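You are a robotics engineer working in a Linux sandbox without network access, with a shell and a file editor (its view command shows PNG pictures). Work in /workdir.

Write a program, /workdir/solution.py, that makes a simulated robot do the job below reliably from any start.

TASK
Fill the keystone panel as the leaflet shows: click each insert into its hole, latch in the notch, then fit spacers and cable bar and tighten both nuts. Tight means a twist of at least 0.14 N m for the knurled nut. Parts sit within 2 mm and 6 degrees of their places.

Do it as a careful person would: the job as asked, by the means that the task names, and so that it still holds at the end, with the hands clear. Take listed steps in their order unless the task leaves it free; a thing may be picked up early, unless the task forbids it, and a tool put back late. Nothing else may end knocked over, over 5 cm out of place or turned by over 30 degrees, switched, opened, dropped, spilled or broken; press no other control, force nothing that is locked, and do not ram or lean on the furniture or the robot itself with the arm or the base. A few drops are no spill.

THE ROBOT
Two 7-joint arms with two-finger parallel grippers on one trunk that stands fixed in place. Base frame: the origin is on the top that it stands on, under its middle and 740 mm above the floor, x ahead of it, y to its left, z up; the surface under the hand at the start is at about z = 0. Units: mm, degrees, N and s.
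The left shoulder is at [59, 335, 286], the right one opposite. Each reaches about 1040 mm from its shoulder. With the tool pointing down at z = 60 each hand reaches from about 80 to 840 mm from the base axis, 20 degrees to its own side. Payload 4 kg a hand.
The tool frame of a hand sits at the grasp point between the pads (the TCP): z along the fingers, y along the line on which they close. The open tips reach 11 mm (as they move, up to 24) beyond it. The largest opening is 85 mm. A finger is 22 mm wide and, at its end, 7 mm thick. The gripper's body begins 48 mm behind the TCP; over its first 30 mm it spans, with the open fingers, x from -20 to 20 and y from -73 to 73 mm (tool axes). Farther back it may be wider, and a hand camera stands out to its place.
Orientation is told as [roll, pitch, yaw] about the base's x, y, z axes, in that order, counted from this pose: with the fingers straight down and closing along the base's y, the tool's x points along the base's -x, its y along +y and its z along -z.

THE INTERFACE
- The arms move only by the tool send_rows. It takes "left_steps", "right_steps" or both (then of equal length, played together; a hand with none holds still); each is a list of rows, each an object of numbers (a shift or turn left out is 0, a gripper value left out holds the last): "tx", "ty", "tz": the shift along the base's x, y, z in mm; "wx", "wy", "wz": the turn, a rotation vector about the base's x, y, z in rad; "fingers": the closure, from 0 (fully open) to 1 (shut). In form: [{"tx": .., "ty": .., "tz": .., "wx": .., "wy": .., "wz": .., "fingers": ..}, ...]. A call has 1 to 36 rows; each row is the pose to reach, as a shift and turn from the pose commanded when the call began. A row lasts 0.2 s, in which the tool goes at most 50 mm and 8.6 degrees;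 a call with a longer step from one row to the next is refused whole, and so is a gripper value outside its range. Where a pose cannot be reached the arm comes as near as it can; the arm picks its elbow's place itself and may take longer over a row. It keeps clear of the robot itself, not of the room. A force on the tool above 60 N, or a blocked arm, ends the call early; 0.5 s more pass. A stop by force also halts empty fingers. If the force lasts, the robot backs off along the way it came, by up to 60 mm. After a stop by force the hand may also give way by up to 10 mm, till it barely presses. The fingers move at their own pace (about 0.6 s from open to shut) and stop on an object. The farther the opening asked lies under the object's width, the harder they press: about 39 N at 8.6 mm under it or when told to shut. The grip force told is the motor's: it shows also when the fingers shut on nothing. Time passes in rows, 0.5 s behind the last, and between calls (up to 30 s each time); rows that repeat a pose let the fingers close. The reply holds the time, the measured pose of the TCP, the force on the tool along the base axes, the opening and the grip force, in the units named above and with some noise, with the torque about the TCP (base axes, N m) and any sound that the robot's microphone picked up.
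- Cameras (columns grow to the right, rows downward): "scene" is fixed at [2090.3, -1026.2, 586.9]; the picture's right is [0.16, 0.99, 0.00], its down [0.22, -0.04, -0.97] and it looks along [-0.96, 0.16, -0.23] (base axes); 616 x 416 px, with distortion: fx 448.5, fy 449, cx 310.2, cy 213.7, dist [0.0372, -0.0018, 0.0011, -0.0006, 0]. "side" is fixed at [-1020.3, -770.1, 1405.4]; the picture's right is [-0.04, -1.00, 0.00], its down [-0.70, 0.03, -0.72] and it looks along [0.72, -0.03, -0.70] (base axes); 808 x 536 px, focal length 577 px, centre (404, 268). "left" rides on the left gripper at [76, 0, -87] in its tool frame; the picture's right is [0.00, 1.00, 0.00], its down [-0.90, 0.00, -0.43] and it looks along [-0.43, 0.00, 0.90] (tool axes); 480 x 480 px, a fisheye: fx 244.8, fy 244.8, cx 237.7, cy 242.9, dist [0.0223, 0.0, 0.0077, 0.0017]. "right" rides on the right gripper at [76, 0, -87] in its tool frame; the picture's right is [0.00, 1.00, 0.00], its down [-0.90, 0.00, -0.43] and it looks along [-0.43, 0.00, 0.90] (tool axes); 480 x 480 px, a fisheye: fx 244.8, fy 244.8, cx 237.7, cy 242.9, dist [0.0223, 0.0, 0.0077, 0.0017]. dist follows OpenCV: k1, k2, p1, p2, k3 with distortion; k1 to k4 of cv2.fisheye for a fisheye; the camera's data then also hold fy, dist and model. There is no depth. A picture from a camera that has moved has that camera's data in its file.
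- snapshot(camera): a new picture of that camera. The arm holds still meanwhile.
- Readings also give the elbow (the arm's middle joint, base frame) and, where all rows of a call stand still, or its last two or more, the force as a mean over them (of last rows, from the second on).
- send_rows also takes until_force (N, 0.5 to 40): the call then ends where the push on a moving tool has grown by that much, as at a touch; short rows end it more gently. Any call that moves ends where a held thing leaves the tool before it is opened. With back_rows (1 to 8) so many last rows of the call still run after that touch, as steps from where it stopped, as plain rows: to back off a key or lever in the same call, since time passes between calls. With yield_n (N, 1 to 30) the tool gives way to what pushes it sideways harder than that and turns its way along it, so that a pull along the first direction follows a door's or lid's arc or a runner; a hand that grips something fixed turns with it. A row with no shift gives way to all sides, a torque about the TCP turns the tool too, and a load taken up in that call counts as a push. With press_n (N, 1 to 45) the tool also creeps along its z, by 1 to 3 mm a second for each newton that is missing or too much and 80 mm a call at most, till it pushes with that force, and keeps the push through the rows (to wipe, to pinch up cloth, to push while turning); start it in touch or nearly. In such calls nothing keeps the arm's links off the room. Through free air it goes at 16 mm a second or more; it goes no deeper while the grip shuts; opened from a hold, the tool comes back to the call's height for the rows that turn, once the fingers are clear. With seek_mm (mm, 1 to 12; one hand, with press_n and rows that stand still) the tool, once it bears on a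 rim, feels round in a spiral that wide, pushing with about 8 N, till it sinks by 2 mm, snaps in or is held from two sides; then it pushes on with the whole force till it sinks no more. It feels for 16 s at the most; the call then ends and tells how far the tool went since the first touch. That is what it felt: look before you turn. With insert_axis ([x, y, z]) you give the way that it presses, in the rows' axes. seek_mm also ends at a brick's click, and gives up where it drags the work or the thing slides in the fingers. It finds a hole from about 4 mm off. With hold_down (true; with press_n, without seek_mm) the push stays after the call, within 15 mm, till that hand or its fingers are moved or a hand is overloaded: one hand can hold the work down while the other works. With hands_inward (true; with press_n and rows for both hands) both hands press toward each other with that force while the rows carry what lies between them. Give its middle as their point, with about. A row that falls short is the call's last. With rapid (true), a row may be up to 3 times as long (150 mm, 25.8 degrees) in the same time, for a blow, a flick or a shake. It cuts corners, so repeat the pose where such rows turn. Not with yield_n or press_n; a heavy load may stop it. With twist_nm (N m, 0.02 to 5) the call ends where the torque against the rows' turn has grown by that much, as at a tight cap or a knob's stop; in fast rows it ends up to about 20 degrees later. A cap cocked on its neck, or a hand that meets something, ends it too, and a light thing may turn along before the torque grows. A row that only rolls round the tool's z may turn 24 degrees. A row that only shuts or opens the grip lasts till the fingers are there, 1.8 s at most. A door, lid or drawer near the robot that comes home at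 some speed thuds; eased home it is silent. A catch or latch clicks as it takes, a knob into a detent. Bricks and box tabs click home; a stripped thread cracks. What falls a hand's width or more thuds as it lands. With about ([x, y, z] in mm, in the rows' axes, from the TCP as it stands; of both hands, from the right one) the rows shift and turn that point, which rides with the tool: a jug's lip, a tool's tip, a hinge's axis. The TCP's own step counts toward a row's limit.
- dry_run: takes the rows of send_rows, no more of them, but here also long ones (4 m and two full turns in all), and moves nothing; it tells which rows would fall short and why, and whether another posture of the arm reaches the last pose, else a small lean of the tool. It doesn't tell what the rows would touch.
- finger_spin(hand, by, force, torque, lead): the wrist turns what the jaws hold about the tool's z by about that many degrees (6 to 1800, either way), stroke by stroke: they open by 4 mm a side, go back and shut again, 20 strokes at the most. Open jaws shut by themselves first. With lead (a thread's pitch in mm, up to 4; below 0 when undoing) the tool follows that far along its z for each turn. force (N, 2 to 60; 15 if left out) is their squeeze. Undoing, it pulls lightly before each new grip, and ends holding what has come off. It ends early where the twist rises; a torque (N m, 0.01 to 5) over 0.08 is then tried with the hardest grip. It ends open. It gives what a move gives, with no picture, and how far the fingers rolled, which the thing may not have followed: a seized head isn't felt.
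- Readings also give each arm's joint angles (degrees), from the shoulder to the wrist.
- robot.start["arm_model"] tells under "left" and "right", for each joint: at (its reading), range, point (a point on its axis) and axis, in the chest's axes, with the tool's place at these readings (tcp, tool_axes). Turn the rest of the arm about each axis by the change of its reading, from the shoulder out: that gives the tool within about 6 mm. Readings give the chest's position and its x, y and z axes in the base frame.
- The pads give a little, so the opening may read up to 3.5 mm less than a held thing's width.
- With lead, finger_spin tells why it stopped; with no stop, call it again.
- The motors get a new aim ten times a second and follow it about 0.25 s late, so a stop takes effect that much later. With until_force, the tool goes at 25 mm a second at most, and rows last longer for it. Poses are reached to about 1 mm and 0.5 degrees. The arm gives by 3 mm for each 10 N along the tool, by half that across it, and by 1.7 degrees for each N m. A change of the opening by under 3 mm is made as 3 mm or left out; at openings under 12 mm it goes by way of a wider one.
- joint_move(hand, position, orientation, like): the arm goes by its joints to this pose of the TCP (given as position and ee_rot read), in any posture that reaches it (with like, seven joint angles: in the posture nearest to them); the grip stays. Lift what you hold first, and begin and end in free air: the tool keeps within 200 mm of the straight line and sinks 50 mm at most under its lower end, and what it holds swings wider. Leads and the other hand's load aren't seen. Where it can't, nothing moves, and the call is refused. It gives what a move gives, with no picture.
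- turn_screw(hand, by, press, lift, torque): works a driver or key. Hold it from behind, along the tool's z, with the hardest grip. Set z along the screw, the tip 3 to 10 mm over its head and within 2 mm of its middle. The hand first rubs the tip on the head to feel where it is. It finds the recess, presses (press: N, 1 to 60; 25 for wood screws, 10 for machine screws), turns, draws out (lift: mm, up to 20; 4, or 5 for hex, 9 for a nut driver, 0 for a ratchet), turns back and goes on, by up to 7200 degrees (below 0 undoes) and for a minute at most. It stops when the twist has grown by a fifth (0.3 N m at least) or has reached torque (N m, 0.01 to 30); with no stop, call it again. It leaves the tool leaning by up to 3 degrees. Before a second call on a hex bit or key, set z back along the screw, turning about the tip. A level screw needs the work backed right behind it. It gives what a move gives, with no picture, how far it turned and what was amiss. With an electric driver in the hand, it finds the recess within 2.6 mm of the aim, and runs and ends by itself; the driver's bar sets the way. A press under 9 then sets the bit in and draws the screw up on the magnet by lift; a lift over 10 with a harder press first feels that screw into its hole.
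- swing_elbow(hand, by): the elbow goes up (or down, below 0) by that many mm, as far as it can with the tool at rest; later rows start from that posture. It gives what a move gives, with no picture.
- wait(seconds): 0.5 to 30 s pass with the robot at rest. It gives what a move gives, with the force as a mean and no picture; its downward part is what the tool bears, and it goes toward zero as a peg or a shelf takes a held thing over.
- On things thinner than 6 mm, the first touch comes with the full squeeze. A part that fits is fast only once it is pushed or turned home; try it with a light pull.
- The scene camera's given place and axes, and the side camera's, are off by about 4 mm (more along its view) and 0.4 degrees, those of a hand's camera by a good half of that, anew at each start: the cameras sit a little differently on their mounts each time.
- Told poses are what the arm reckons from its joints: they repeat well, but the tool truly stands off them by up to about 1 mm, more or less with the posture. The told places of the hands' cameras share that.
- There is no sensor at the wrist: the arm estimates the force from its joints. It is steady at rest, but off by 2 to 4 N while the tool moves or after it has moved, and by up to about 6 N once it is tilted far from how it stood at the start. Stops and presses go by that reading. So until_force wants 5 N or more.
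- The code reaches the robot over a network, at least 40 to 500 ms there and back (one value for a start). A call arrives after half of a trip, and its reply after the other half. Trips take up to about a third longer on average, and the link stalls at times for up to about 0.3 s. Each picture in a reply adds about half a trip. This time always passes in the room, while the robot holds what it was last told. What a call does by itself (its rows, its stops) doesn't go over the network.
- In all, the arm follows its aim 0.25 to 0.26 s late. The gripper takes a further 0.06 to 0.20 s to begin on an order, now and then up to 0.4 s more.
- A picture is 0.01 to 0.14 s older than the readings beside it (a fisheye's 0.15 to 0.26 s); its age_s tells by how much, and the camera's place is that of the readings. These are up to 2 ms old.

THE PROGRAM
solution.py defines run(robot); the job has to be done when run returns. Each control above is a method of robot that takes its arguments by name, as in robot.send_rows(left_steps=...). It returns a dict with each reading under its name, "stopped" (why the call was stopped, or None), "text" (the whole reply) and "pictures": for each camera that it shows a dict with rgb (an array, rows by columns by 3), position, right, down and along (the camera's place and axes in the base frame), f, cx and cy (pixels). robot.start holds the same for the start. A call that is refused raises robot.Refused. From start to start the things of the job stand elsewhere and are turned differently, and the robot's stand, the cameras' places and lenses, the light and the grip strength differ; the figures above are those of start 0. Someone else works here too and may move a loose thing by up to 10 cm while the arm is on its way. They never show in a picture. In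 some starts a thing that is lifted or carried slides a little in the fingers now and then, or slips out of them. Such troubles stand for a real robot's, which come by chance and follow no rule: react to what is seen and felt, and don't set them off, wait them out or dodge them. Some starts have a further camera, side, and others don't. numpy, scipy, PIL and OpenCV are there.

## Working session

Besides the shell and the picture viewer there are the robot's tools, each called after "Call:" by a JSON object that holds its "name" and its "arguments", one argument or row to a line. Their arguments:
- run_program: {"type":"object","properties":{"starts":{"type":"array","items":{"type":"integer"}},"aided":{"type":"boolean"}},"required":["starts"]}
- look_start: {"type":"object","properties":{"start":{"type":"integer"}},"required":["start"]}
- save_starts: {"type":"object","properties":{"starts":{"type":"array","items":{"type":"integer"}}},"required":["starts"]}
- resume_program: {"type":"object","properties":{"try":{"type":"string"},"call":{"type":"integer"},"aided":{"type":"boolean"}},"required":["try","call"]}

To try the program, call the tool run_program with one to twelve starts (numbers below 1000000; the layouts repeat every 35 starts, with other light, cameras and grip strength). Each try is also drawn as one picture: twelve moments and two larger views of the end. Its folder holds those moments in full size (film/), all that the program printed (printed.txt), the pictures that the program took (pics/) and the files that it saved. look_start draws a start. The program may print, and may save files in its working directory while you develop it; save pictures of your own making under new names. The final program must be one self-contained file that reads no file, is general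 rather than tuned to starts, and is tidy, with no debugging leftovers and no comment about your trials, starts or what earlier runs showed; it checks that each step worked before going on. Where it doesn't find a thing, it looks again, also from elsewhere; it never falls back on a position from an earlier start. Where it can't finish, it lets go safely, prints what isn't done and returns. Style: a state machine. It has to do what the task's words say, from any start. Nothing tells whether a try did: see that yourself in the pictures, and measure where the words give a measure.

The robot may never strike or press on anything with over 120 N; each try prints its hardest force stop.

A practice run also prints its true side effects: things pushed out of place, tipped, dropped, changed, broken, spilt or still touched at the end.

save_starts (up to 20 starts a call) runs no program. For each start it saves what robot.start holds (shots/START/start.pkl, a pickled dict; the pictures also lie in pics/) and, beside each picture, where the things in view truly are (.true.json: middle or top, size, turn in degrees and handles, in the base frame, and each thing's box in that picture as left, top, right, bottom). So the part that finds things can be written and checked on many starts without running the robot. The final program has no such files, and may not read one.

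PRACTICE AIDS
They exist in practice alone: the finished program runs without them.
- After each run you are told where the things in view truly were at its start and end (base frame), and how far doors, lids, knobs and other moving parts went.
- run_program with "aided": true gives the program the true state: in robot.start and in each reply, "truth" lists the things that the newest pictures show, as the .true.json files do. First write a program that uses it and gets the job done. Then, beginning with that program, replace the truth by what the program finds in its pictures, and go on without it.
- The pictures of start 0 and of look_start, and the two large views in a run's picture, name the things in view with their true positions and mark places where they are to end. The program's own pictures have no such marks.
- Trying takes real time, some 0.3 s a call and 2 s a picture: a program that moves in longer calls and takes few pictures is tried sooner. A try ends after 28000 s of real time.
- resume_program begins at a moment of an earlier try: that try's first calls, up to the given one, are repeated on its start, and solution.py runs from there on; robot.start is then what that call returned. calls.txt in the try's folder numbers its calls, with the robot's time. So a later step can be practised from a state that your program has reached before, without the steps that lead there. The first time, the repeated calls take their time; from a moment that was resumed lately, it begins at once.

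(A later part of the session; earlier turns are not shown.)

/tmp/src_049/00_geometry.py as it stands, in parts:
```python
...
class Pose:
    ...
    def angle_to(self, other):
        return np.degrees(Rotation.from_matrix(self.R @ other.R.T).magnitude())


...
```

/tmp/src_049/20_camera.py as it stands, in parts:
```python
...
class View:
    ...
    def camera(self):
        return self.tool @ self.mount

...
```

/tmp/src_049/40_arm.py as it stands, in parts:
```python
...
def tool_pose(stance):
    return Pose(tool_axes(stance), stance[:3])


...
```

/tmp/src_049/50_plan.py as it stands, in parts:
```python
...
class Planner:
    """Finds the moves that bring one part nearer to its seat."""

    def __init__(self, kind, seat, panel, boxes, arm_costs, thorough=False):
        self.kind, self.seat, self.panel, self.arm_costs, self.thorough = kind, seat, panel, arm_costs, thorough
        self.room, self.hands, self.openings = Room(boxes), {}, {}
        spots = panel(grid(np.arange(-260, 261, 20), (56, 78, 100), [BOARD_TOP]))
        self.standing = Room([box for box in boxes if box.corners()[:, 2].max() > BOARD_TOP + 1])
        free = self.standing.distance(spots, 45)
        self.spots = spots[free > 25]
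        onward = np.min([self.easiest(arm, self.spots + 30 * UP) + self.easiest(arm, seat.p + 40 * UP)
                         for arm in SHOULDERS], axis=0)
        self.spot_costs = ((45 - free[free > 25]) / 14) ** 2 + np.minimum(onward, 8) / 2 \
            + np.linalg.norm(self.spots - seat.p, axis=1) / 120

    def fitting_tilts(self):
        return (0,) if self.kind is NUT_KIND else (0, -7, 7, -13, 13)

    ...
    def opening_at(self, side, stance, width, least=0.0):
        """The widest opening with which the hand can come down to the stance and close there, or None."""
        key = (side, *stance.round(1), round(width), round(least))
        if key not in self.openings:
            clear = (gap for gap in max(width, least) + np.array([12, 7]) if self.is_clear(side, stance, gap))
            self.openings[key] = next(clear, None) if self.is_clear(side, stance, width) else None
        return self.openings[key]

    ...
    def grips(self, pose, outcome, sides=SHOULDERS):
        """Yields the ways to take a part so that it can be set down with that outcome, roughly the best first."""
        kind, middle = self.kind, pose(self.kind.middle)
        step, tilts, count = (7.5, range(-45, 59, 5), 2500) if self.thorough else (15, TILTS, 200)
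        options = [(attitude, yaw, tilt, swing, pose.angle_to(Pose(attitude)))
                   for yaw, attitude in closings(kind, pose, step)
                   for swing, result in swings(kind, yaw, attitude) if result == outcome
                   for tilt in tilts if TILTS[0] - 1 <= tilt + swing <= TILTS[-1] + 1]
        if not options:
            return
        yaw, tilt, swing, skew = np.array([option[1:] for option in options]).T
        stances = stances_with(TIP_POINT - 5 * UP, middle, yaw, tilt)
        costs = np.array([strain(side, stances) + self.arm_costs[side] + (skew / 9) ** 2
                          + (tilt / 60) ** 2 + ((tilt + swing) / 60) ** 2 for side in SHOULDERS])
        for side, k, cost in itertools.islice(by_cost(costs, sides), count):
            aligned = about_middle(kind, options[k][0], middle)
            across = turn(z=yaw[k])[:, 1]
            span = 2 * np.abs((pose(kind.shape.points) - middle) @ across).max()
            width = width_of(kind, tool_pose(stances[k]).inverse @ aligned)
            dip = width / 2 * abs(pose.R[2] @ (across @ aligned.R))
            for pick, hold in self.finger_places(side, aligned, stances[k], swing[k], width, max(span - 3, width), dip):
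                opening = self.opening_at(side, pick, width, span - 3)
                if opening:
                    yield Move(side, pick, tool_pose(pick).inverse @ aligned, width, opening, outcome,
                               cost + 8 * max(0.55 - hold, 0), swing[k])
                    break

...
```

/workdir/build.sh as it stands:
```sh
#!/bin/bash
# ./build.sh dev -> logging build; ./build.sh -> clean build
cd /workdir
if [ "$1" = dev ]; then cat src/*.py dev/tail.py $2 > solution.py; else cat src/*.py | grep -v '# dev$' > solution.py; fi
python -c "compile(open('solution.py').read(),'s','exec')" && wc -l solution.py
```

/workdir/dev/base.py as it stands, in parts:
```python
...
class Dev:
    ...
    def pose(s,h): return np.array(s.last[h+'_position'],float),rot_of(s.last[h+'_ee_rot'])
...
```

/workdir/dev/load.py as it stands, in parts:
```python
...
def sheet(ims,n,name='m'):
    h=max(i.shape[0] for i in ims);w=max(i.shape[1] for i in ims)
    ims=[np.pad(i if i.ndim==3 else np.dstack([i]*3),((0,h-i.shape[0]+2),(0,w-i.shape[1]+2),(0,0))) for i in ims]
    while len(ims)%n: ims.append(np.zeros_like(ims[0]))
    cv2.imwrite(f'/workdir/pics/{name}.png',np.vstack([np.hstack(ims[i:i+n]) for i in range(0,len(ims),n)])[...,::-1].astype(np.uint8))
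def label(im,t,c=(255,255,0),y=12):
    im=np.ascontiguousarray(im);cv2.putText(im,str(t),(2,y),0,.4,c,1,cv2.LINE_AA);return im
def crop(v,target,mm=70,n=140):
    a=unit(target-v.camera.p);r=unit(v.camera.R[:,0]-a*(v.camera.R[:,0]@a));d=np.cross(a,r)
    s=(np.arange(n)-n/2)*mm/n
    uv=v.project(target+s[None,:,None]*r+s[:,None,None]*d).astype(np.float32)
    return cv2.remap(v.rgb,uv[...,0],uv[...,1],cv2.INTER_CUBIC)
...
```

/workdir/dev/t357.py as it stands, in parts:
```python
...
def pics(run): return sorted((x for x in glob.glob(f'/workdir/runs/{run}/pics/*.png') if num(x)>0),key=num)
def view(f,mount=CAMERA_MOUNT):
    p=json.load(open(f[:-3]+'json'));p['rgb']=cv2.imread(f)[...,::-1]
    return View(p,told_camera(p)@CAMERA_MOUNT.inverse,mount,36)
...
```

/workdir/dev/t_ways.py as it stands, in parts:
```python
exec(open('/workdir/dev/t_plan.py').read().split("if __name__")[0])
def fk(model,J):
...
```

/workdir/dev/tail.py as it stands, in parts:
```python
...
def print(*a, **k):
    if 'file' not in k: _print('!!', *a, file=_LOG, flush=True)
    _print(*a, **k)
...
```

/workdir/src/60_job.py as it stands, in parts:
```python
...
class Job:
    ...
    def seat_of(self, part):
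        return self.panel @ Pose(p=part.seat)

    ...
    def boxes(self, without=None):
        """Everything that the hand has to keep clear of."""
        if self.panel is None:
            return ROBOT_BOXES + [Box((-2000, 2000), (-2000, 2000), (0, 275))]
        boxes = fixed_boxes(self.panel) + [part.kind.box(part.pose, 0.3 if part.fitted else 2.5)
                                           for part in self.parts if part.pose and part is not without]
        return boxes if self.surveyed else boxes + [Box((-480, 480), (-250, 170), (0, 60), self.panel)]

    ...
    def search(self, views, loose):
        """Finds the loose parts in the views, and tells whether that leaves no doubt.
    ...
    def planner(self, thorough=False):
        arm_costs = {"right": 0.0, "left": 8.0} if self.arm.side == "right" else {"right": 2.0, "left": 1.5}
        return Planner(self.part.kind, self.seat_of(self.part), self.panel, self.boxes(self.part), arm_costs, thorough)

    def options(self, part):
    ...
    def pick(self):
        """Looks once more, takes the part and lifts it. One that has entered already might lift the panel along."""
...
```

```bash
cd /workdir; cat dev/t252b.py; cat dev/t_plan.py; cat dev/t357.py; cat inj.sh; cat dev/inject.py; ls runs/050_start353 runs/050_start353/film
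```

```text
import pickle,itertools
exec(open('/workdir/dev/load.py').read())
LEVEL=int(sys.argv[1]) if len(sys.argv)>1 else 1
out,R,p=pickle.load(open('/tmp/p252.pkl','rb'));panel=Pose(R,p)
parts=leaflet_parts();kind=INSERT_KINDS[-1]
boxes=fixed_boxes(panel)+[q.kind.box(panel@Pose(p=q.seat),.3) for q in parts[:7]]+[BAR_KIND.box(panel@Pose(p=(0,136,23)),2.5)]
def options(pose):
    for outcomes,th in ((set(ANY_OUTCOME),False),(set(ANY_OUTCOME),True)):
        yield from Planner(kind,panel@Pose(p=parts[7].seat),panel,boxes,{"right":0.,"left":8.},th).moves(pose,outcomes)
base=Pose(*out[1])
for name,pose in [(k,Pose(*o)) for k,o in enumerate(out[:3])]+[(f'dx{d}',Pose(base.R,base.p+[d,0,0])) for d in (-1,.6,1.2,2)]:
    t=time.time()
    ms=list(itertools.islice(options(pose),3))
    print(name,pose(kind.middle),round(time.time()-t,1),[(m.side,m.outcome,m.pick.round(1).tolist(),round(m.width,1),round(m.opening,1),round(m.cost,1)) for m in ms])
for o in out[:3]:
    t=time.time();pose=Pose(*o)
    P=Planner(kind,panel@Pose(p=parts[7].seat),panel,boxes,{"right":0.,"left":8.})
    print([s.round().tolist() for s in P.shifts(pose)])
    print([(a,g,s.round(1).tolist(),(e-s)[:2].round().tolist()) for a,g,s,e in itertools.islice(P.shoves(pose),3)],time.time()-t)
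import json
exec(open('/workdir/dev/load.py').read())
def layout(s):
    th={}
    for f in glob.glob(f'/workdir/shots/{s}/pics/*.true.json'):
        for t in json.load(open(f))['things']: th[(t['name'],tuple(t['centre']))]=t
    T=list(th.values());b=[t for t in T if t['name']=='panel work board'][0]
    P=Pose(turn(z=b['yaw']),[*b['centre'][:2],0])@Pose(p=(0,-62,0))
    by=lambda n:[t for t in T if t['name']==n]
    jacks=by('panel jack');up=[t for t in jacks if np.linalg.norm(P.inverse(t['centre'])[:2]-[-140,74])<3];rest=[t for t in jacks if t not in up]
    np.random.seed(s);np.random.shuffle(rest);rest+=[None]*5
    order=[rest[0],rest[1],up[0],by('coax coupler')[0],rest[2],rest[3],rest[4],by('blanking insert')[0]]+by('bar spacer')+by('cable bar')+by('knurled nut')
    kinds=INSERT_KINDS+[SPACER_KIND]*2+[BAR_KIND]+[NUT_KIND]*2
    seats=[(x,0,15) for x in HOLE_XS]+[(x,0,16) for x in STUD_XS]+[(0,0,56)]+[(x,0,62) for x in STUD_XS]
    out=[]
    for k,t,seat in zip(kinds,order,seats):
        if t is None: continue
        if t['tilt']==0: R=turn(z=t['yaw'])
        elif k.is_round: R=turn(y=t['tilt'],z=t['yaw']+(78 if t['tilt']<60 and t['yaw']<0 else -95))
        else: R=turn(y=t['tilt'],z=t['yaw']+(-10 if t['tilt']>100 else -172))@turn(z=180)
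        if t['tilt']==180 and not k.is_round: R=turn(z=t['yaw'])@turn(x=180)
        c=np.array(t['centre'],float)
        if t['tilt'] in(0,90,92,180) and k is not BAR_KIND and not(t['tilt']==90 and 13<c[2]<19): c[2]=Ground(P).height(c)+drop(k,R)
        out.append([k,about_middle(k,R,c),P@Pose(p=seat)])
    return P,out
if __name__=='__main__':
  for s in eval(sys.argv[1]):
    P,parts=layout(s);side='right';o=f'{s}:';t0=time.time();n=0
    for part in parts:
        k,pose,seat=part;o+=f' {k.name[:3]}'
        boxes=fixed_boxes(P)+[q[0].box(q[1],0.3 if q[1] is q[2] else 2.5) for q in parts if q is not part]
        rest=4
        for i in range(5):
            t1=time.time();ac={"right": 0.0, "left": 8.0} if side == "right" else {"right": 2.0, "left": 1.5}
            m=next(Planner(k,seat,P,boxes,ac).moves(pose,range(rest)),None)
            if m is None: o+='T';m=next(Planner(k,seat,P,boxes,ac,True).moves(pose,range(4)),None)
            if time.time()-t1>4: o+=f'<{time.time()-t1:.0f}s>'
            if m is None: o+=f'[NONE {P.inverse(pose(k.middle)).round()}]';break
            n+=1;side=m.side;rest=m.outcome
            o+=f"[{'L' if side=='left' else ''}{m.outcome}"+(f" {m.pick[4]:.0f}>{m.place[4]:.0f}" if m.outcome or m.pick[4] else '')+(f' c{m.cost:.0f}' if m.cost>(8 if m.outcome else 3) else '')+']'
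            pose=tool_pose(m.place)@m.held
            if m.outcome==0: break
            if k is NUT_KIND and m.outcome==LYING:
                R=turn(y=90,z=heading(pose.R[:,2]));pose=about_middle(k,R,pose(k.middle)*[1,1,0]+UP*(14+drop(k,R)))
        part[1]=seat
    print(o.replace('[0]',''),n,f'{time.time()-t0:.0f}s',flush=True)
import json
exec(open('/workdir/dev/load.py').read())
num=lambda x:int(x.split('/')[-1].split('_')[0])
def pics(run): return sorted((x for x in glob.glob(f'/workdir/runs/{run}/pics/*.png') if num(x)>0),key=num)
def view(f,mount=CAMERA_MOUNT):
    p=json.load(open(f[:-3]+'json'));p['rgb']=cv2.imread(f)[...,::-1]
    return View(p,told_camera(p)@CAMERA_MOUNT.inverse,mount,36)
if __name__=='__main__':
    fs=pics('050_start357');n=0;waits=[]
    for i,l in enumerate(open('/workdir/runs/050_start357/calls.txt')):
        n+='snapshot' in l
        if 'wait' in l: waits.append((n,l.split()[0]))
    print(waits,len(fs));w=waits[0][0]
    ims=[label(crop(view(fs[k-1]),np.array([60,-12,11.]),90,236),k) for k in (w-3,w-2,w-1,w,waits[1][0]-1)]
    v=view(fs[w-1]);print(stance_of(v.tool))
    fs=pics('050_start353')
    for k,t in ((-10,358),(-9,358),(-8,358),(-2,582),(-1,582)):
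        best=max(range(-16,0),key=lambda j:-abs(j-k))
        ims.append(label(cv2.resize(np.ascontiguousarray(view(fs[k]).rgb),(236,236),interpolation=cv2.INTER_AREA),('353',k,view(fs[k]).camera.p.round().astype(int).tolist())))
    sheet(ims,5)
#!/bin/bash
# ./inj.sh N "[('bar',0.5)]"
cd /workdir; (echo "FITTED_N, DROPS = $1, $2"; echo "MOST_MOVES, MOST_SETBACKS = 40, ${3:-30}"; cat dev/inject.py) > /tmp/inj.py; ./build.sh dev /tmp/inj.py

# fault injection (practice only): FITTED_N parts are in place already; DROPS = [(kind name, share of the way)]
_fp = Job.find_panel
def _find_panel(self):
    _JOB[0] = self
    self.panel, s = Pose(p=(470, -100, 0)), State.SURVEY
    for part in self.parts[:FITTED_N]: part.fitted, part.pose = True, self.seat_of(part)
    return s
Job.find_panel = _find_panel
_follow = Arm.follow
def _drop_follow(self, way, room):
    job = _JOB[0]
    if self.load and DROPS and DROPS[0][0] in job.part.kind.name and (job.move.outcome == 0 or not isinstance(DROPS[0][1], tuple)):
        share = DROPS.pop(0)[1]
        if isinstance(share, tuple):
            _follow(self, way, room)
            goal = way[-1].copy(); goal[:3] += job.panel.R @ share
            _follow(self, subdivided([self.stance, goal], 8, 5), room)
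        else:
            _follow(self, way[:max(1, int(share * len(way)))], room)
        log('DROP at', job.panel.inverse(self.tool.p).round())
        self.set_gap(self.gap + 6); self.set_gap(0)
        raise Trouble('injected slip')
    _follow(self, way, room)
Arm.follow = _drop_follow
_run = run
def run(robot):
    robot.start.update(robot.wait(seconds=0.5))
    robot.start['pictures'] = {side: robot.snapshot(camera=side)['pictures'][side] for side in SHOULDERS}
    _run(robot)
runs/050_start353:
calls.txt
film
film.png
pics
printed.txt
solution.py

runs/050_start353/film:
00_0s.png
01_49s.png
02_105s.png
03_169s.png
04_240s.png
05_373s.png
06_519s.png
07_760s.png
08_889s.png
09_1094s.png
10_1333s.png
11_1655s.png
```

```bash
cd /workdir; cat > dev/t353.py <<'E'
exec(open('/workdir/dev/t357.py').read().split("if __name__")[0])
fs=pics('050_start353')
ims=[]
for k in range(-18,0):
    v=view(fs[k]); ims.append(label(cv2.resize(np.ascontiguousarray(v.rgb),(300,300),interpolation=cv2.INTER_AREA),(k,v.camera.p.round().astype(int).tolist())))
sheet(ims[:4]+ims[-2:],3)
E
python3 dev/t353.py; grep -n "finger_spin" runs/050_start353/calls.txt | cut -c1-200
```

```text
862:862 1262.8 s finger_spin
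864:864 1333.1 s finger_spin
866:866 1372.4 s finger_spin
927:927 1512.2 s finger_spin
929:929 1584.5 s finger_spin
931:931 1645.8 s finger_spin
```

View /workdir/pics/m.png

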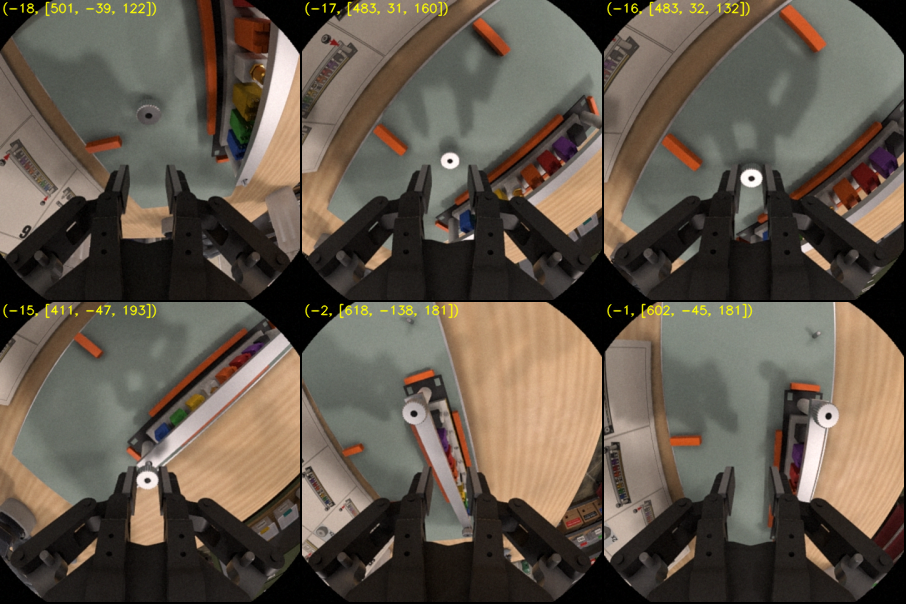

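View /workdir/runs/050_start353/film.png

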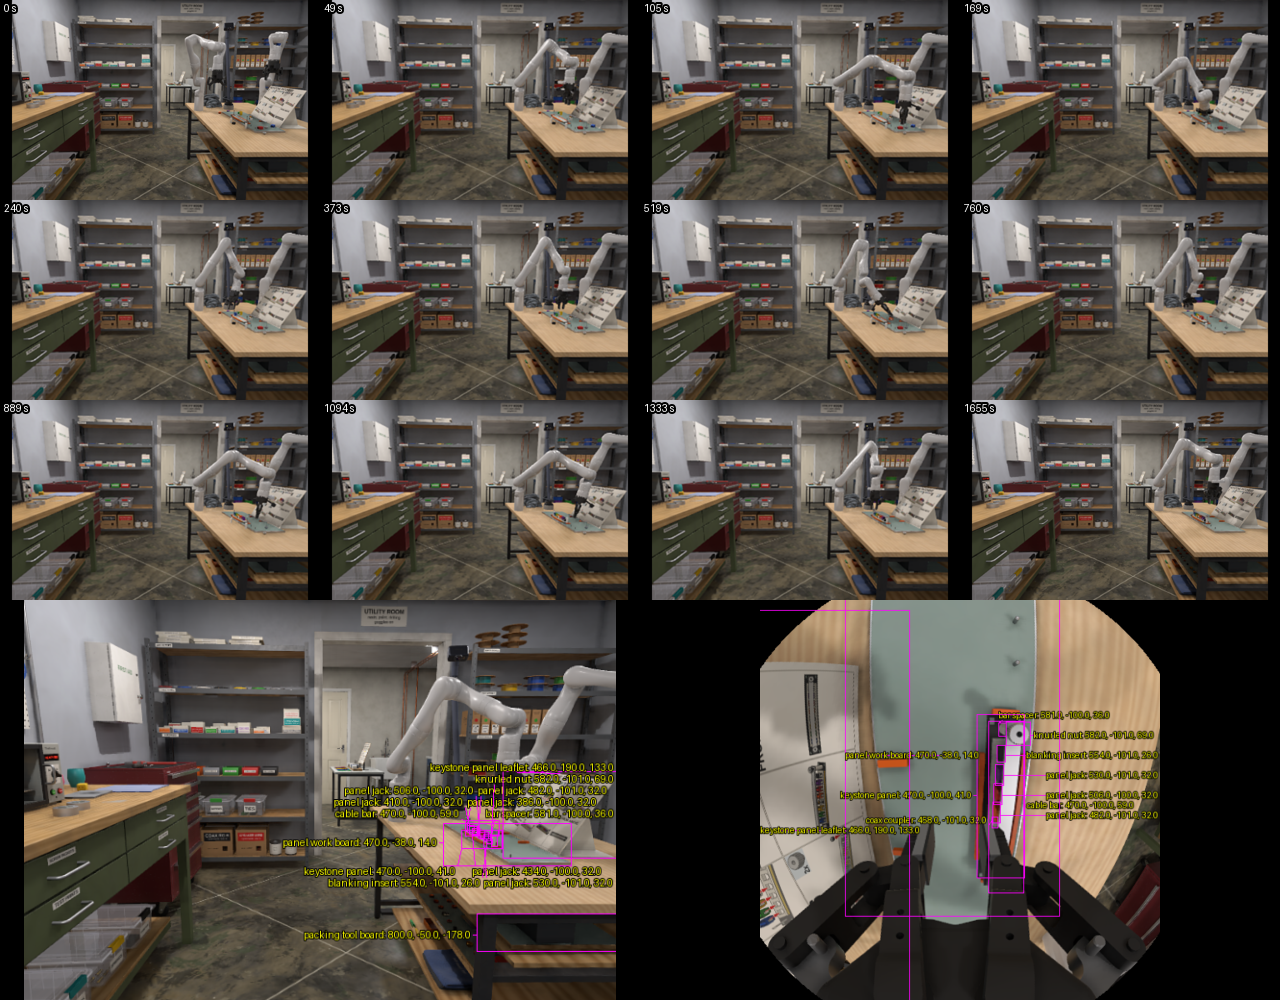

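```bash
cd /workdir; cat > dev/t353.py <<'E'
exec(open('/workdir/dev/t357.py').read().split("if __name__")[0])
fs=pics('050_start353')
ims=[]
for k in (-14,-13,-12,-11,-3,-2):
    v=view(fs[k]); ims.append(label(crop(v,np.array([358,-100,60.]),70,300),(k,v.camera.p.round().astype(int).tolist())))
sheet(ims,3)
E
python3 dev/t353.py
```

```text
(no output)
```

View /workdir/pics/m.png

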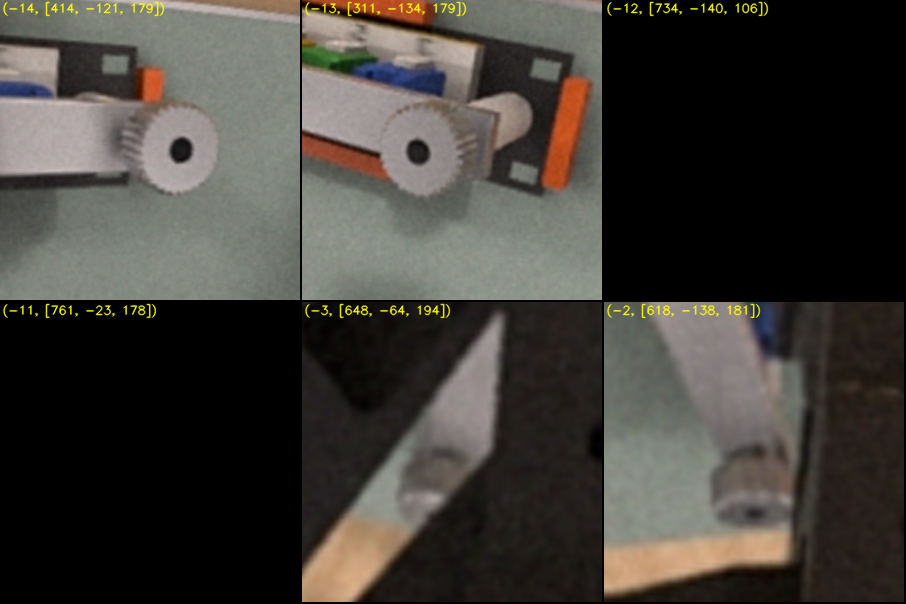

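```bash
cd /workdir; cat dev/load.py; nproc; cat > dev/t_hold.py <<'E'
src=open('/workdir/dev/t_plan.py').read()
src=src.replace("if __name__=='__main__':","""REC={}
_fp=Planner.finger_places
def fp(self,*a):
    r=_fp(self,*a)
    for st,h in r: REC[tuple(st.round(3))]=h
    return r
Planner.finger_places=fp
if __name__=='__main__':""")
src=src.replace("""+(f' c{m.cost:.0f}' if m.cost>(8 if m.outcome else 3) else '')+']'""","""+(f' h{REC[tuple(m.pick.round(3))]:.2f} s{pose.angle_to(tool_pose(m.pick)@m.held):.0f}' if m.outcome else '')+']'""")
exec(src)
E
(python3 dev/t_hold.py "range(0,35,2)" > /tmp/h0.txt 2>&1 &  python3 dev/t_hold.py "range(1,35,2)" > /tmp/h1.txt 2>&1; wait); cat /tmp/h0.txt /tmp/h1.txt | sort -n | python3 -c "
import sys,re,collections
C=collections.Counter()
for l in sys.stdin:
    for k,h,s in re.findall(r'(\w+)?T?\[[^\]]*h([\d.]+) s(\d+)\]',l):
        C[(round(float(h),1),int(s)//5*5)]+=1
    bad=[m for m in re.findall(r'\w*\[[^\]]*h[\d.]+ s\d+\]',l) if int(re.search(r's(\d+)\]',m)[1])>12 or float(re.search(r'h([\d.]+)',m)[1])<0.3]
    if bad or 'NONE' in l: print(l.split(':')[0],bad,'NONE' in l)
print(sorted(C.items()))
"
```

```text
import pickle,glob,time,sys,os,numpy as np,cv2
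def source(pat='0123'):
    return ''.join(open(f).read() for f in sorted(glob.glob('/workdir/src/*.py')) if os.path.basename(f)[0] in pat)
LEVEL=1
def log(*a,level=1):
    if level<=LEVEL: print(*a)
exec(compile(source('0123456789'),'solution','exec'))
def mkview(d,mount=CAMERA_MOUNT):
    pic=dict(rgb=cv2.imdecode(d['rgb'],1),f=d['focal'][0],fy=d['focal'][1],cx=d['centre'][0],cy=d['centre'][1],dist=d['bend'][:4][::-1])
    v=View(pic,Pose(d['R'],d['p']),mount,d['gap']);v.info=d;v.tag=d['tag'];return v
def load(run):
    D=pickle.load(open(run+'/data.pkl','rb'))
    pn=[t for t in D['things'] if t['name']=='keystone panel'][0]
    return [mkview(d) for d in D['views']],D['things'],Pose(turn(z=pn['yaw']),[*pn['centre'][:2],0])
RUNS=sorted(glob.glob('/workdir/runs/015_start*'),key=lambda s:int(s.split('start')[1]))
def sheet(ims,n,name='m'):
    h=max(i.shape[0] for i in ims);w=max(i.shape[1] for i in ims)
    ims=[np.pad(i if i.ndim==3 else np.dstack([i]*3),((0,h-i.shape[0]+2),(0,w-i.shape[1]+2),(0,0))) for i in ims]
    while len(ims)%n: ims.append(np.zeros_like(ims[0]))
    cv2.imwrite(f'/workdir/pics/{name}.png',np.vstack([np.hstack(ims[i:i+n]) for i in range(0,len(ims),n)])[...,::-1].astype(np.uint8))
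def label(im,t,c=(255,255,0),y=12):
    im=np.ascontiguousarray(im);cv2.putText(im,str(t),(2,y),0,.4,c,1,cv2.LINE_AA);return im
def crop(v,target,mm=70,n=140):
    a=unit(target-v.camera.p);r=unit(v.camera.R[:,0]-a*(v.camera.R[:,0]@a));d=np.cross(a,r)
    s=(np.arange(n)-n/2)*mm/n
    uv=v.project(target+s[None,:,None]*r+s[:,None,None]*d).astype(np.float32)
    return cv2.remap(v.rgb,uv[...,0],uv[...,1],cv2.INTER_CUBIC)
np.set_printoptions(precision=2,suppress=True,linewidth=200)
def loadc(run):
    V,T,P=load(run);c=pickle.load(open('/workdir/dev/cal.pkl','rb'))[run]
    m,q=Pose(c[0],c[1]),Pose(c[2],c[3])
    for v in V: v.mount=m;v.balanced(q)
    return V,T,q
def overlay(v,shape,pose,target=None,mm=60,n=180,screens=None,dots=True):
    target=pose(shape.points.mean(0)) if target is None else target
    im=crop(v,target,mm,n);eye=v.camera.p
    a=unit(target-eye);r=unit(v.camera.R[:,0]-a*(v.camera.R[:,0]@a));d=np.cross(a,r);L=np.linalg.norm(target-eye)
    pts,_,_,w=shape.outline(pose,eye);q=pts-eye;q=q*(L/(q@a))[:,None]
    uv=np.c_[q@r,q@d]*n/mm+n/2
    for (x,y),ww in zip(uv,w):
        if dots: cv2.circle(im,(int(x*16),int(y*16)),10,(0,255,255) if ww>.5 else (255,0,255),-1,cv2.LINE_AA,4)
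    return im
2
0 ['[2 -25>-25 h0.29 s0]', '[1 -35>55 h0.36 s15]', 'bla[2 -8>-8 h0.32 s15]'] False
1 ['blu[1 -35>55 h0.27 s0]', 'red[1 -35>55 h0.51 s15]'] False
3 ['gre[1 -40>50 h0.51 s15]'] False
6 ['blu[2 15>15 h0.56 s15]'] False
7 ['bla[3 58>58 h0.22 s15]'] False
8 ['ora[1 -40>50 h0.33 s15]'] False
11 ['spa[1 45>-45 h0.27 s0]'] False
13 ['blu[1 -35>55 h0.38 s15]'] False
14 ['blu[2 55>55 h0.36 s15]', '[1 -40>50 h0.51 s15]'] False
15 ['red[1 -40>50 h0.51 s15]', 'bla[1 -35>55 h0.22 s0]'] False
18 ['blu[1 -35>55 h0.27 s0]'] False
19 ['spa[1 -35>55 h0.29 s0]'] False
21 ['pur[1 -40>50 h0.51 s15]'] False
22 ['pur[1 -35>55 h0.27 s0]'] False
23 ['gre[1 -40>50 h0.51 s15]', 'pur[1 -35>55 h0.27 s0]'] False
24 ['red[1 -40>50 h0.51 s15]'] False
25 ['red[1 -35>-35 h0.62 s15]', 'bla[1 -45>45 h0.53 s15]'] False
27 ['ora[1 -40>50 h0.51 s15]'] False
30 ['red[2 -25>-25 h0.28 s0]', 'pur[L1 -8>52 h0.53 s30]', 'bla[1 -35>55 h0.60 s15]'] False
31 ['gre[1 -35>55 h0.29 s0]'] False
32 ['bla[1 -35>55 h0.60 s15]'] False
33 ['red[1 -35>55 h0.51 s15]', 'spa[1 -35>55 h0.22 s0]'] False
34 ['bla[1 -35>55 h0.22 s0]', 'nut[2 0>-43 h0.58 s23]'] False
[((0.2, 0), 3), ((0.2, 15), 1), ((0.3, 0), 16), ((0.3, 15), 2), ((0.4, 0), 14), ((0.4, 15), 3), ((0.5, 0), 167), ((0.5, 15), 10), ((0.5, 30), 1), ((0.6, 0), 94), ((0.6, 15), 4), ((0.6, 20), 1), ((0.7, 0), 18), ((0.8, 0), 17), ((0.9, 0), 4), ((1.0, 0), 29)]
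```

```bash
cd /workdir; cat runs/050_start357/printed.txt; python3 dev/t252b.py; grep -n "wait" runs/050_start357/calls.txt; sed -n 560,590p runs/050_start357/calls.txt; grep -n "ROBOT_BOXES" -A8 src/10_fixture.py | head -40
```

```text
PICK: the fingers did not close on the blanking insert as planned
LOCATE: the blanking insert is not where it was last seen
LOCATE: the blanking insert is not where it was last seen
Not done: blanking insert, spacer, spacer, cable bar, nut, nut
0 [ 62.08 -12.39  11.77] 5.0 [('right', 3, [77.4, -16.1, 31.9, 346.4, 55.0], np.float64(20.0), np.float64(34.7), np.float64(12.5)), ('right', 3, [77.4, -16.1, 31.9, 346.4, 55.0], np.float64(20.0), np.float64(34.7), np.float64(12.6)), ('right', 3, [77.4, -16.1, 31.9, 346.4, 55.0], np.float64(20.0), np.float64(34.7), np.float64(12.8))]
1 [ 61.84 -12.5   11.25] 4.9 [('right', 3, [77.1, -16.3, 31.4, 346.2, 55.0], np.float64(20.0), np.float64(34.8), np.float64(12.6)), ('right', 3, [77.1, -16.3, 31.4, 346.2, 55.0], np.float64(20.0), np.float64(34.8), np.float64(12.6)), ('right', 3, [77.1, -16.3, 31.4, 346.2, 55.0], np.float64(20.0), np.float64(34.8), np.float64(12.8))]
2 [ 61.72 -12.66  11.38] 4.8 [('right', 3, [78.4, -13.8, 30.3, 356.3, 45.0], np.float64(20.0), np.float64(34.3), np.float64(18.7)), ('right', 3, [78.4, -13.8, 30.3, 356.3, 45.0], np.float64(20.0), np.float64(34.3), np.float64(19.0)), ('right', 3, [78.4, -13.8, 30.3, 356.3, 45.0], np.float64(20.0), np.float64(34.3), np.float64(19.1))]
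dx-1 [ 60.84 -12.5   11.25] 5.1 [('right', 3, [76.9, -16.5, 30.2, 346.2, 55.0], np.float64(20.0), np.float64(29.8), np.float64(12.4)), ('right', 3, [76.9, -16.5, 30.2, 346.2, 55.0], np.float64(20.0), np.float64(29.8), np.float64(12.4)), ('right', 3, [76.9, -16.5, 30.2, 346.2, 55.0], np.float64(20.0), np.float64(29.8), np.float64(12.6))]
dx0.6 [ 62.44 -12.5   11.25] 5.2 [('right', 3, [77.1, -16.1, 31.0, 346.2, 55.0], np.float64(20.0), np.float64(34.8), np.float64(12.4)), ('right', 3, [77.1, -16.1, 31.0, 346.2, 55.0], np.float64(20.0), np.float64(34.8), np.float64(12.4)), ('right', 3, [77.1, -16.1, 31.0, 346.2, 55.0], np.float64(20.0), np.float64(34.8), np.float64(12.6))]
dx1.2 [ 63.04 -12.5   11.25] 4.9 [('right', 3, [77.9, -16.2, 31.4, 346.2, 58.0], np.float64(20.0), np.float64(34.8), np.float64(12.8)), ('right', 3, [77.9, -16.2, 31.4, 346.2, 58.0], np.float64(20.0), np.float64(34.8), np.float64(12.9)), ('right', 3, [77.9, -16.2, 31.4, 346.2, 58.0], np.float64(20.0), np.float64(34.8), np.float64(13.1))]
dx2 [ 63.84 -12.5   11.25] 5.0 [('right', 3, [77.3, -15.8, 30.1, 346.2, 55.0], np.float64(20.0), np.float64(29.8), np.float64(11.8)), ('right', 3, [77.3, -15.8, 30.1, 346.2, 55.0], np.float64(20.0), np.float64(29.8), np.float64(11.8)), ('right', 3, [77.3, -15.8, 30.1, 346.2, 55.0], np.float64(20.0), np.float64(29.8), np.float64(12.1))]
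[[-0.0, -55.0, 0.0], [-0.0, -40.0, 0.0], [-0.0, -25.0, 0.0], [-28.0, -48.0, 0.0], [-20.0, -35.0, 0.0], [-13.0, -22.0, 0.0]]
[('right', 30, [79.2, -13.3, 34.4, -180.0, -45.0], [-0.0, -55.0]), ('right', 30, [79.2, -13.3, 35.9, -180.0, -45.0], [-0.0, -55.0]), ('right', 30, [79.2, -13.3, 37.4, -180.0, -45.0], [-0.0, -55.0])] 0.6365211009979248
[[-0.0, -55.0, 0.0], [-0.0, -40.0, 0.0], [-0.0, -25.0, 0.0], [-28.0, -48.0, 0.0], [-20.0, -35.0, 0.0], [-13.0, -22.0, 0.0]]
[('right', 30, [79.0, -13.4, 35.2, -180.0, -45.0], [-0.0, -55.0]), ('right', 30, [79.0, -13.4, 36.7, -180.0, -45.0], [-0.0, -55.0]), ('right', 30, [79.0, -13.4, 30.7, -0.0, 45.0], [-0.0, -55.0])] 0.6030752658843994
[[-0.0, -55.0, 0.0], [-0.0, -40.0, 0.0], [-0.0, -25.0, 0.0], [-28.0, -48.0, 0.0], [-20.0, -35.0, 0.0], [-13.0, -22.0, 0.0]]
[('right', 30, [78.8, -13.4, 35.4, -180.0, -45.0], [-0.0, -55.0]), ('right', 30, [78.8, -13.4, 36.9, -180.0, -45.0], [-0.0, -55.0]), ('right', 30, [78.8, -13.4, 30.9, -0.0, 45.0], [-0.0, -55.0])] 0.605506181716919
585:585 916.8 s wait
723:723 1099.6 s wait
921:921 1352.0 s wait
560 867.6 s dry_run
561 870.6 s send_rows
562 870.9 s snapshot
563 871.5 s dry_run
564 876.3 s send_rows
565 876.6 s snapshot
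566 877.2 s dry_run
567 881.0 s send_rows
568 881.4 s snapshot
569 882.6 s dry_run
570 887.3 s send_rows
571 887.6 s snapshot
572 888.8 s dry_run
573 891.4 s send_rows
574 891.8 s snapshot
575 897.9 s dry_run
576 899.4 s send_rows
577 903.4 s send_rows
578 903.8 s dry_run
579 907.6 s send_rows
580 910.4 s swing_elbow
581 910.7 s snapshot
582 912.8 s send_rows
583 914.3 s send_rows
584 915.5 s send_rows
585 916.8 s wait
586 918.0 s send_rows
587 920.6 s send_rows
588 921.0 s dry_run
589 923.9 s send_rows
590 924.2 s snapshot
17:ROBOT_BOXES = MAST + PEDESTALS
18-TABLE = Box((-2000, 2000), (-2000, 2000), (-100, 0))
19-LEAFLET = Box((-265, 235), (0, 300), (0, 300), Pose(turn(x=-27), (0, 168, 0)))
20-HOLDER = [Box((-82, 82), (22.8 * side, 29 * side), (0, 22.5)) for side in (-1, 1)] \
21-    + [Box((127.5 * side, 134 * side), (-16, 16), (0, 22.5)) for side in (-1, 1)] \
22-    + [Box((65.5 * side, 74.5 * side), (116, 156), (0, BAR_REST_TOP)) for side in (-1, 1)]
23-PLATE = Box((-127, 127), (-22, 22), (BOARD_TOP, PLATE_TOP))
24-ROW = Box((-100, 100), (-19, 15.2), (PLATE_TOP, FRAME_TOP))
25-STUDS = [Box((x - 2.5, x + 2.5), (-2.5, 2.5), (PLATE_TOP, STUD_TOP)) for x in STUD_XS]
--
33:    return [TABLE] + ROBOT_BOXES + [box.placed(panel) for box in [BOARD, LEAFLET] + HOLDER + PANEL + PEGS]
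34-
35-
36-class Ground:
37-    """What loose parts may lie on: the table, the board, the panel and the boxes of what is fitted to it."""
38-
39-    def __init__(self, panel, fitted=()):
40-        self.panel, self.fitted = panel, fitted
41-
--
67:    return [(np.vstack([box.pieces(80) for box in ROBOT_BOXES]), grey), (pieces([sheet]), [None]),
68-            (pieces(border((0, 11))), ["black"]), (pieces(border((11, BOARD_TOP))), bright), (pieces(PEGS), grey),
69-            (pieces([PLATE]), ["black"]), (pieces(HOLDER), ["orange"]), (pieces([ROW]), bright),
70-            (pieces(holes), ["black", "hole"])] \
71-        + [(box.pieces(45), paints) for box, paints in sorted(parts, key=lambda part: part[0].pose.p[2])] \
72-        + [(pieces(STUDS), grey)]
```

```bash
cd /workdir; python3 - <<'E'
import re
p='src/50_plan.py';s=open(p).read()
s=s.replace('''    """Finds the moves that bring one part nearer to its seat."""

    def __init__(self, kind, seat, panel, boxes, arm_costs, thorough=False):
        self.kind, self.seat, self.panel, self.arm_costs, self.thorough = kind, seat, panel, arm_costs, thorough
''','''    """Finds the moves that bring one part nearer to its seat.

    Jaws that close askew on little more than a corner may squeeze the part out; only a daring planner allows that.
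    """

    def __init__(self, kind, seat, panel, boxes, arm_costs, thorough=False, daring=False):
        self.kind, self.seat, self.panel, self.arm_costs = kind, seat, panel, arm_costs
        self.thorough, self.daring = thorough, daring
''')
s=s.replace('''                opening = self.opening_at(side, pick, width, span - 3)
                if opening:
''','''                is_allowed = self.daring or hold > 0.2 + skew[k] / 150
                if opening := is_allowed and self.opening_at(side, pick, width, span - 3):
''')
open(p,'w').write(s)
p='src/60_job.py';s=open(p).read()
s=s.replace('''        return Planner(self.part.kind, self.seat_of(self.part), self.panel, self.boxes(self.part), arm_costs, thorough)
''','''        return Planner(self.part.kind, self.seat_of(self.part), self.panel, self.boxes(self.part), arm_costs, thorough,
                       daring=self.part.setbacks > 2)
''')
open(p,'w').write(s)
E
diff -r /tmp/src_049 src; (python3 dev/t252b.py | cut -c1-220 &  python3 dev/t_hold.py "[0,7,14,25,30,34]"; wait)
```

```text
diff -r /tmp/src_049/50_plan.py src/50_plan.py
69c69
<     """Finds the moves that bring one part nearer to its seat."""
---
>     """Finds the moves that bring one part nearer to its seat.
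71,72c71,76
<     def __init__(self, kind, seat, panel, boxes, arm_costs, thorough=False):
<         self.kind, self.seat, self.panel, self.arm_costs, self.thorough = kind, seat, panel, arm_costs, thorough
---
>     Jaws that close askew on little more than a corner may squeeze the part out; only a daring planner allows that.
>     """
> 
>     def __init__(self, kind, seat, panel, boxes, arm_costs, thorough=False, daring=False):
>         self.kind, self.seat, self.panel, self.arm_costs = kind, seat, panel, arm_costs
>         self.thorough, self.daring = thorough, daring
177,178c181,182
<                 opening = self.opening_at(side, pick, width, span - 3)
<                 if opening:
---
>                 is_allowed = self.daring or hold > 0.2 + skew[k] / 150
>                 if opening := is_allowed and self.opening_at(side, pick, width, span - 3):
diff -r /tmp/src_049/60_job.py src/60_job.py
262c262,263
<         return Planner(self.part.kind, self.seat_of(self.part), self.panel, self.boxes(self.part), arm_costs, thorough)
---
>         return Planner(self.part.kind, self.seat_of(self.part), self.panel, self.boxes(self.part), arm_costs, thorough,
>                        daring=self.part.setbacks > 2)
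0: blu<9s>[2 -25>-25 h0.29 s0][1 -40>50 h0.51 s0] gre<7s>[2 8>8 h0.64 s0][1 -35>55 h0.36 s15] yel[0 -7>-7] coa ora[2 -25>-25 h0.60 s0][1 -35>55 h0.51 s0] red[2 0>0 h0.80 s0][1 -35>55 h0.51 s0] pur[2 -15>-15 h0.64 s0][1 -40>50 h0.51 s0] bla<4s>[2 -8>-8 h0.32 s15][1 -35>55 h0.60 s0] spa[0 -7>-7] spa cab nut nut 25 33s
0 [ 62.08 -12.39  11.77] 5.7 []
1 [ 61.84 -12.5   11.25] 4.7 []
2 [ 61.72 -12.66  11.38] 4.2 []
dx-1 [ 60.84 -12.5   11.25] 4.6 []
dx0.6 [ 62.44 -12.5   11.25] 5.4 []
dx1.2 [ 63.04 -12.5   11.25] 5.4 []
dx2 [ 63.84 -12.5   11.25] 6.4 [('right', 3, [77.3, -15.8, 30.1, 346.2, 55.0], np.float64(20.0), np.float64(29.8), np.float64(11.8)), ('right', 3, [77.3, -15.8, 30.1, 346.2, 55.0], np.float64(20.0), np.float64(29.8), np.
[[-0.0, -55.0, 0.0], [-0.0, -40.0, 0.0], [-0.0, -25.0, 0.0], [-28.0, -48.0, 0.0], [-20.0, -35.0, 0.0], [-13.0, -22.0, 0.0]]
[('right', 30, [79.2, -13.3, 34.4, -180.0, -45.0], [-0.0, -55.0]), ('right', 30, [79.2, -13.3, 35.9, -180.0, -45.0], [-0.0, -55.0]), ('right', 30, [79.2, -13.3, 37.4, -180.0, -45.0], [-0.0, -55.0])] 1.1867492198944092
[[-0.0, -55.0, 0.0], [-0.0, -40.0, 0.0], [-0.0, -25.0, 0.0], [-28.0, -48.0, 0.0], [-20.0, -35.0, 0.0], [-13.0, -22.0, 0.0]]
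[('right', 30, [79.0, -13.4, 35.2, -180.0, -45.0], [-0.0, -55.0]), ('right', 30, [79.0, -13.4, 36.7, -180.0, -45.0], [-0.0, -55.0]), ('right', 30, [79.0, -13.4, 30.7, -0.0, 45.0], [-0.0, -55.0])] 1.0569100379943848
[[-0.0, -55.0, 0.0], [-0.0, -40.0, 0.0], [-0.0, -25.0, 0.0], [-28.0, -48.0, 0.0], [-20.0, -35.0, 0.0], [-13.0, -22.0, 0.0]]
[('right', 30, [78.8, -13.4, 35.4, -180.0, -45.0], [-0.0, -55.0]), ('right', 30, [78.8, -13.4, 36.9, -180.0, -45.0], [-0.0, -55.0]), ('right', 30, [78.8, -13.4, 30.9, -0.0, 45.0], [-0.0, -55.0])] 0.9137094020843506
7: blu[1 -40>50 h0.51 s0][0 -7>-7] gre[2 -15>-15 h0.58 s0][1 -40>50 h0.51 s0][0 -7>-7] yel[0 -7>-7] coa ora[2 -8>-8 h0.64 s0][1 -40>50 h0.51 s0] red[1 -40>50 h0.51 s0] pur[2 -8>-8 h0.64 s0][1 -40>50 h0.51 s0] blaT[NONE [-307.   88.   11.]] spa[0 -7>-7] spa[0 7>7] cab nut nut 20 19s
14: blu[2 55>55 h0.36 s15][1 -40>50 h0.51 s15][L0] gre[L2 -8>-8 h0.64 s0][1 -40>50 h0.51 s0][L0] yel[L0] coa[L0] ora[L2 -25>-25 h0.36 s0][1 -40>50 h0.51 s0][L0] red[2 -15>-15 h0.64 s0][1 -40>50 h0.51 s0][L0] pur[2 -8>-8 h0.42 s0][1 -40>50 h0.51 s0][0 -13>-13] bla[2 8>8 h0.40 s0][1 -35>55 h0.60 s0][0 -13>-13] spa[1 -25>-25 h0.89 s0][L0] spa[0 -7>-7] cab[L0] nut[1 -8>-8 h0.98 s0][L0] nut[L1 8>8 h0.99 s0] 28 21s
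25: blu[2 0>0 h0.80 s0][1 -35>55 h0.51 s0][L0] gre[L2 -8>-8 h0.80 s0][L1 -35>55 h0.51 s0][L0] yel[L0 7>7] coa[L0 7>7] ora[2 0>0 h0.71 s0][1 -35>55 h0.51 s0][0 -7>-7] red[1 -35>-35 h0.62 s15][0 -7>-7] pur[1 -40>50 h0.51 s0][0 -7>-7] bla[1 -45>45 h0.53 s15][0 -7>-7] spa[L0 13>13] spa cab[0 -7>-7] nut[1 0>0 h1.00 s0][L0] nut[1 -15>-15 h0.97 s0] 24 18s
30: blu[1 -35>55 h0.38 s0][L0] gre[L2 -25>-25 h0.60 s0][1 -40>50 h0.51 s0][L0] yel[L0] coa[L0] ora[L2 -15>-15 h0.64 s0][1 -40>50 h0.51 s0][0 -7>-7] red[2 -25>-25 h0.28 s0][1 -40>50 h0.51 s0][0 -7>-7] pur[L1 -8>52 h0.53 s30] bla[1 -35>55 h0.60 s15][0 -7>-7] spa[1 0>0 h1.00 s0][L0] spa[0 -7>-7] cab[0 -7>-7] nut[1 -8>-8 h0.61 s0][L0] nut[1 -15>-15 h0.97 s0] 25 19s
34: blu[1 -35>55 h0.51 s0] gre[2 0>0 h0.80 s0][1 -40>50 h0.51 s0] yel coa ora[1 -35>55 h0.51 s0] red[1 -40>50 h0.51 s0] pur[2 -25>-25 h0.56 s0][1 -40>50 h0.51 s0] bla[1 -35>55 h0.22 s0] spa spa cab nut[1 25>25 h0.97 s0] nut[2 0>-43 h0.58 s23][1 -35>55 h0.58 s0] 24 11s
```

```bash
cd /workdir; ./build.sh dev
```

```text
2274 solution.py
```

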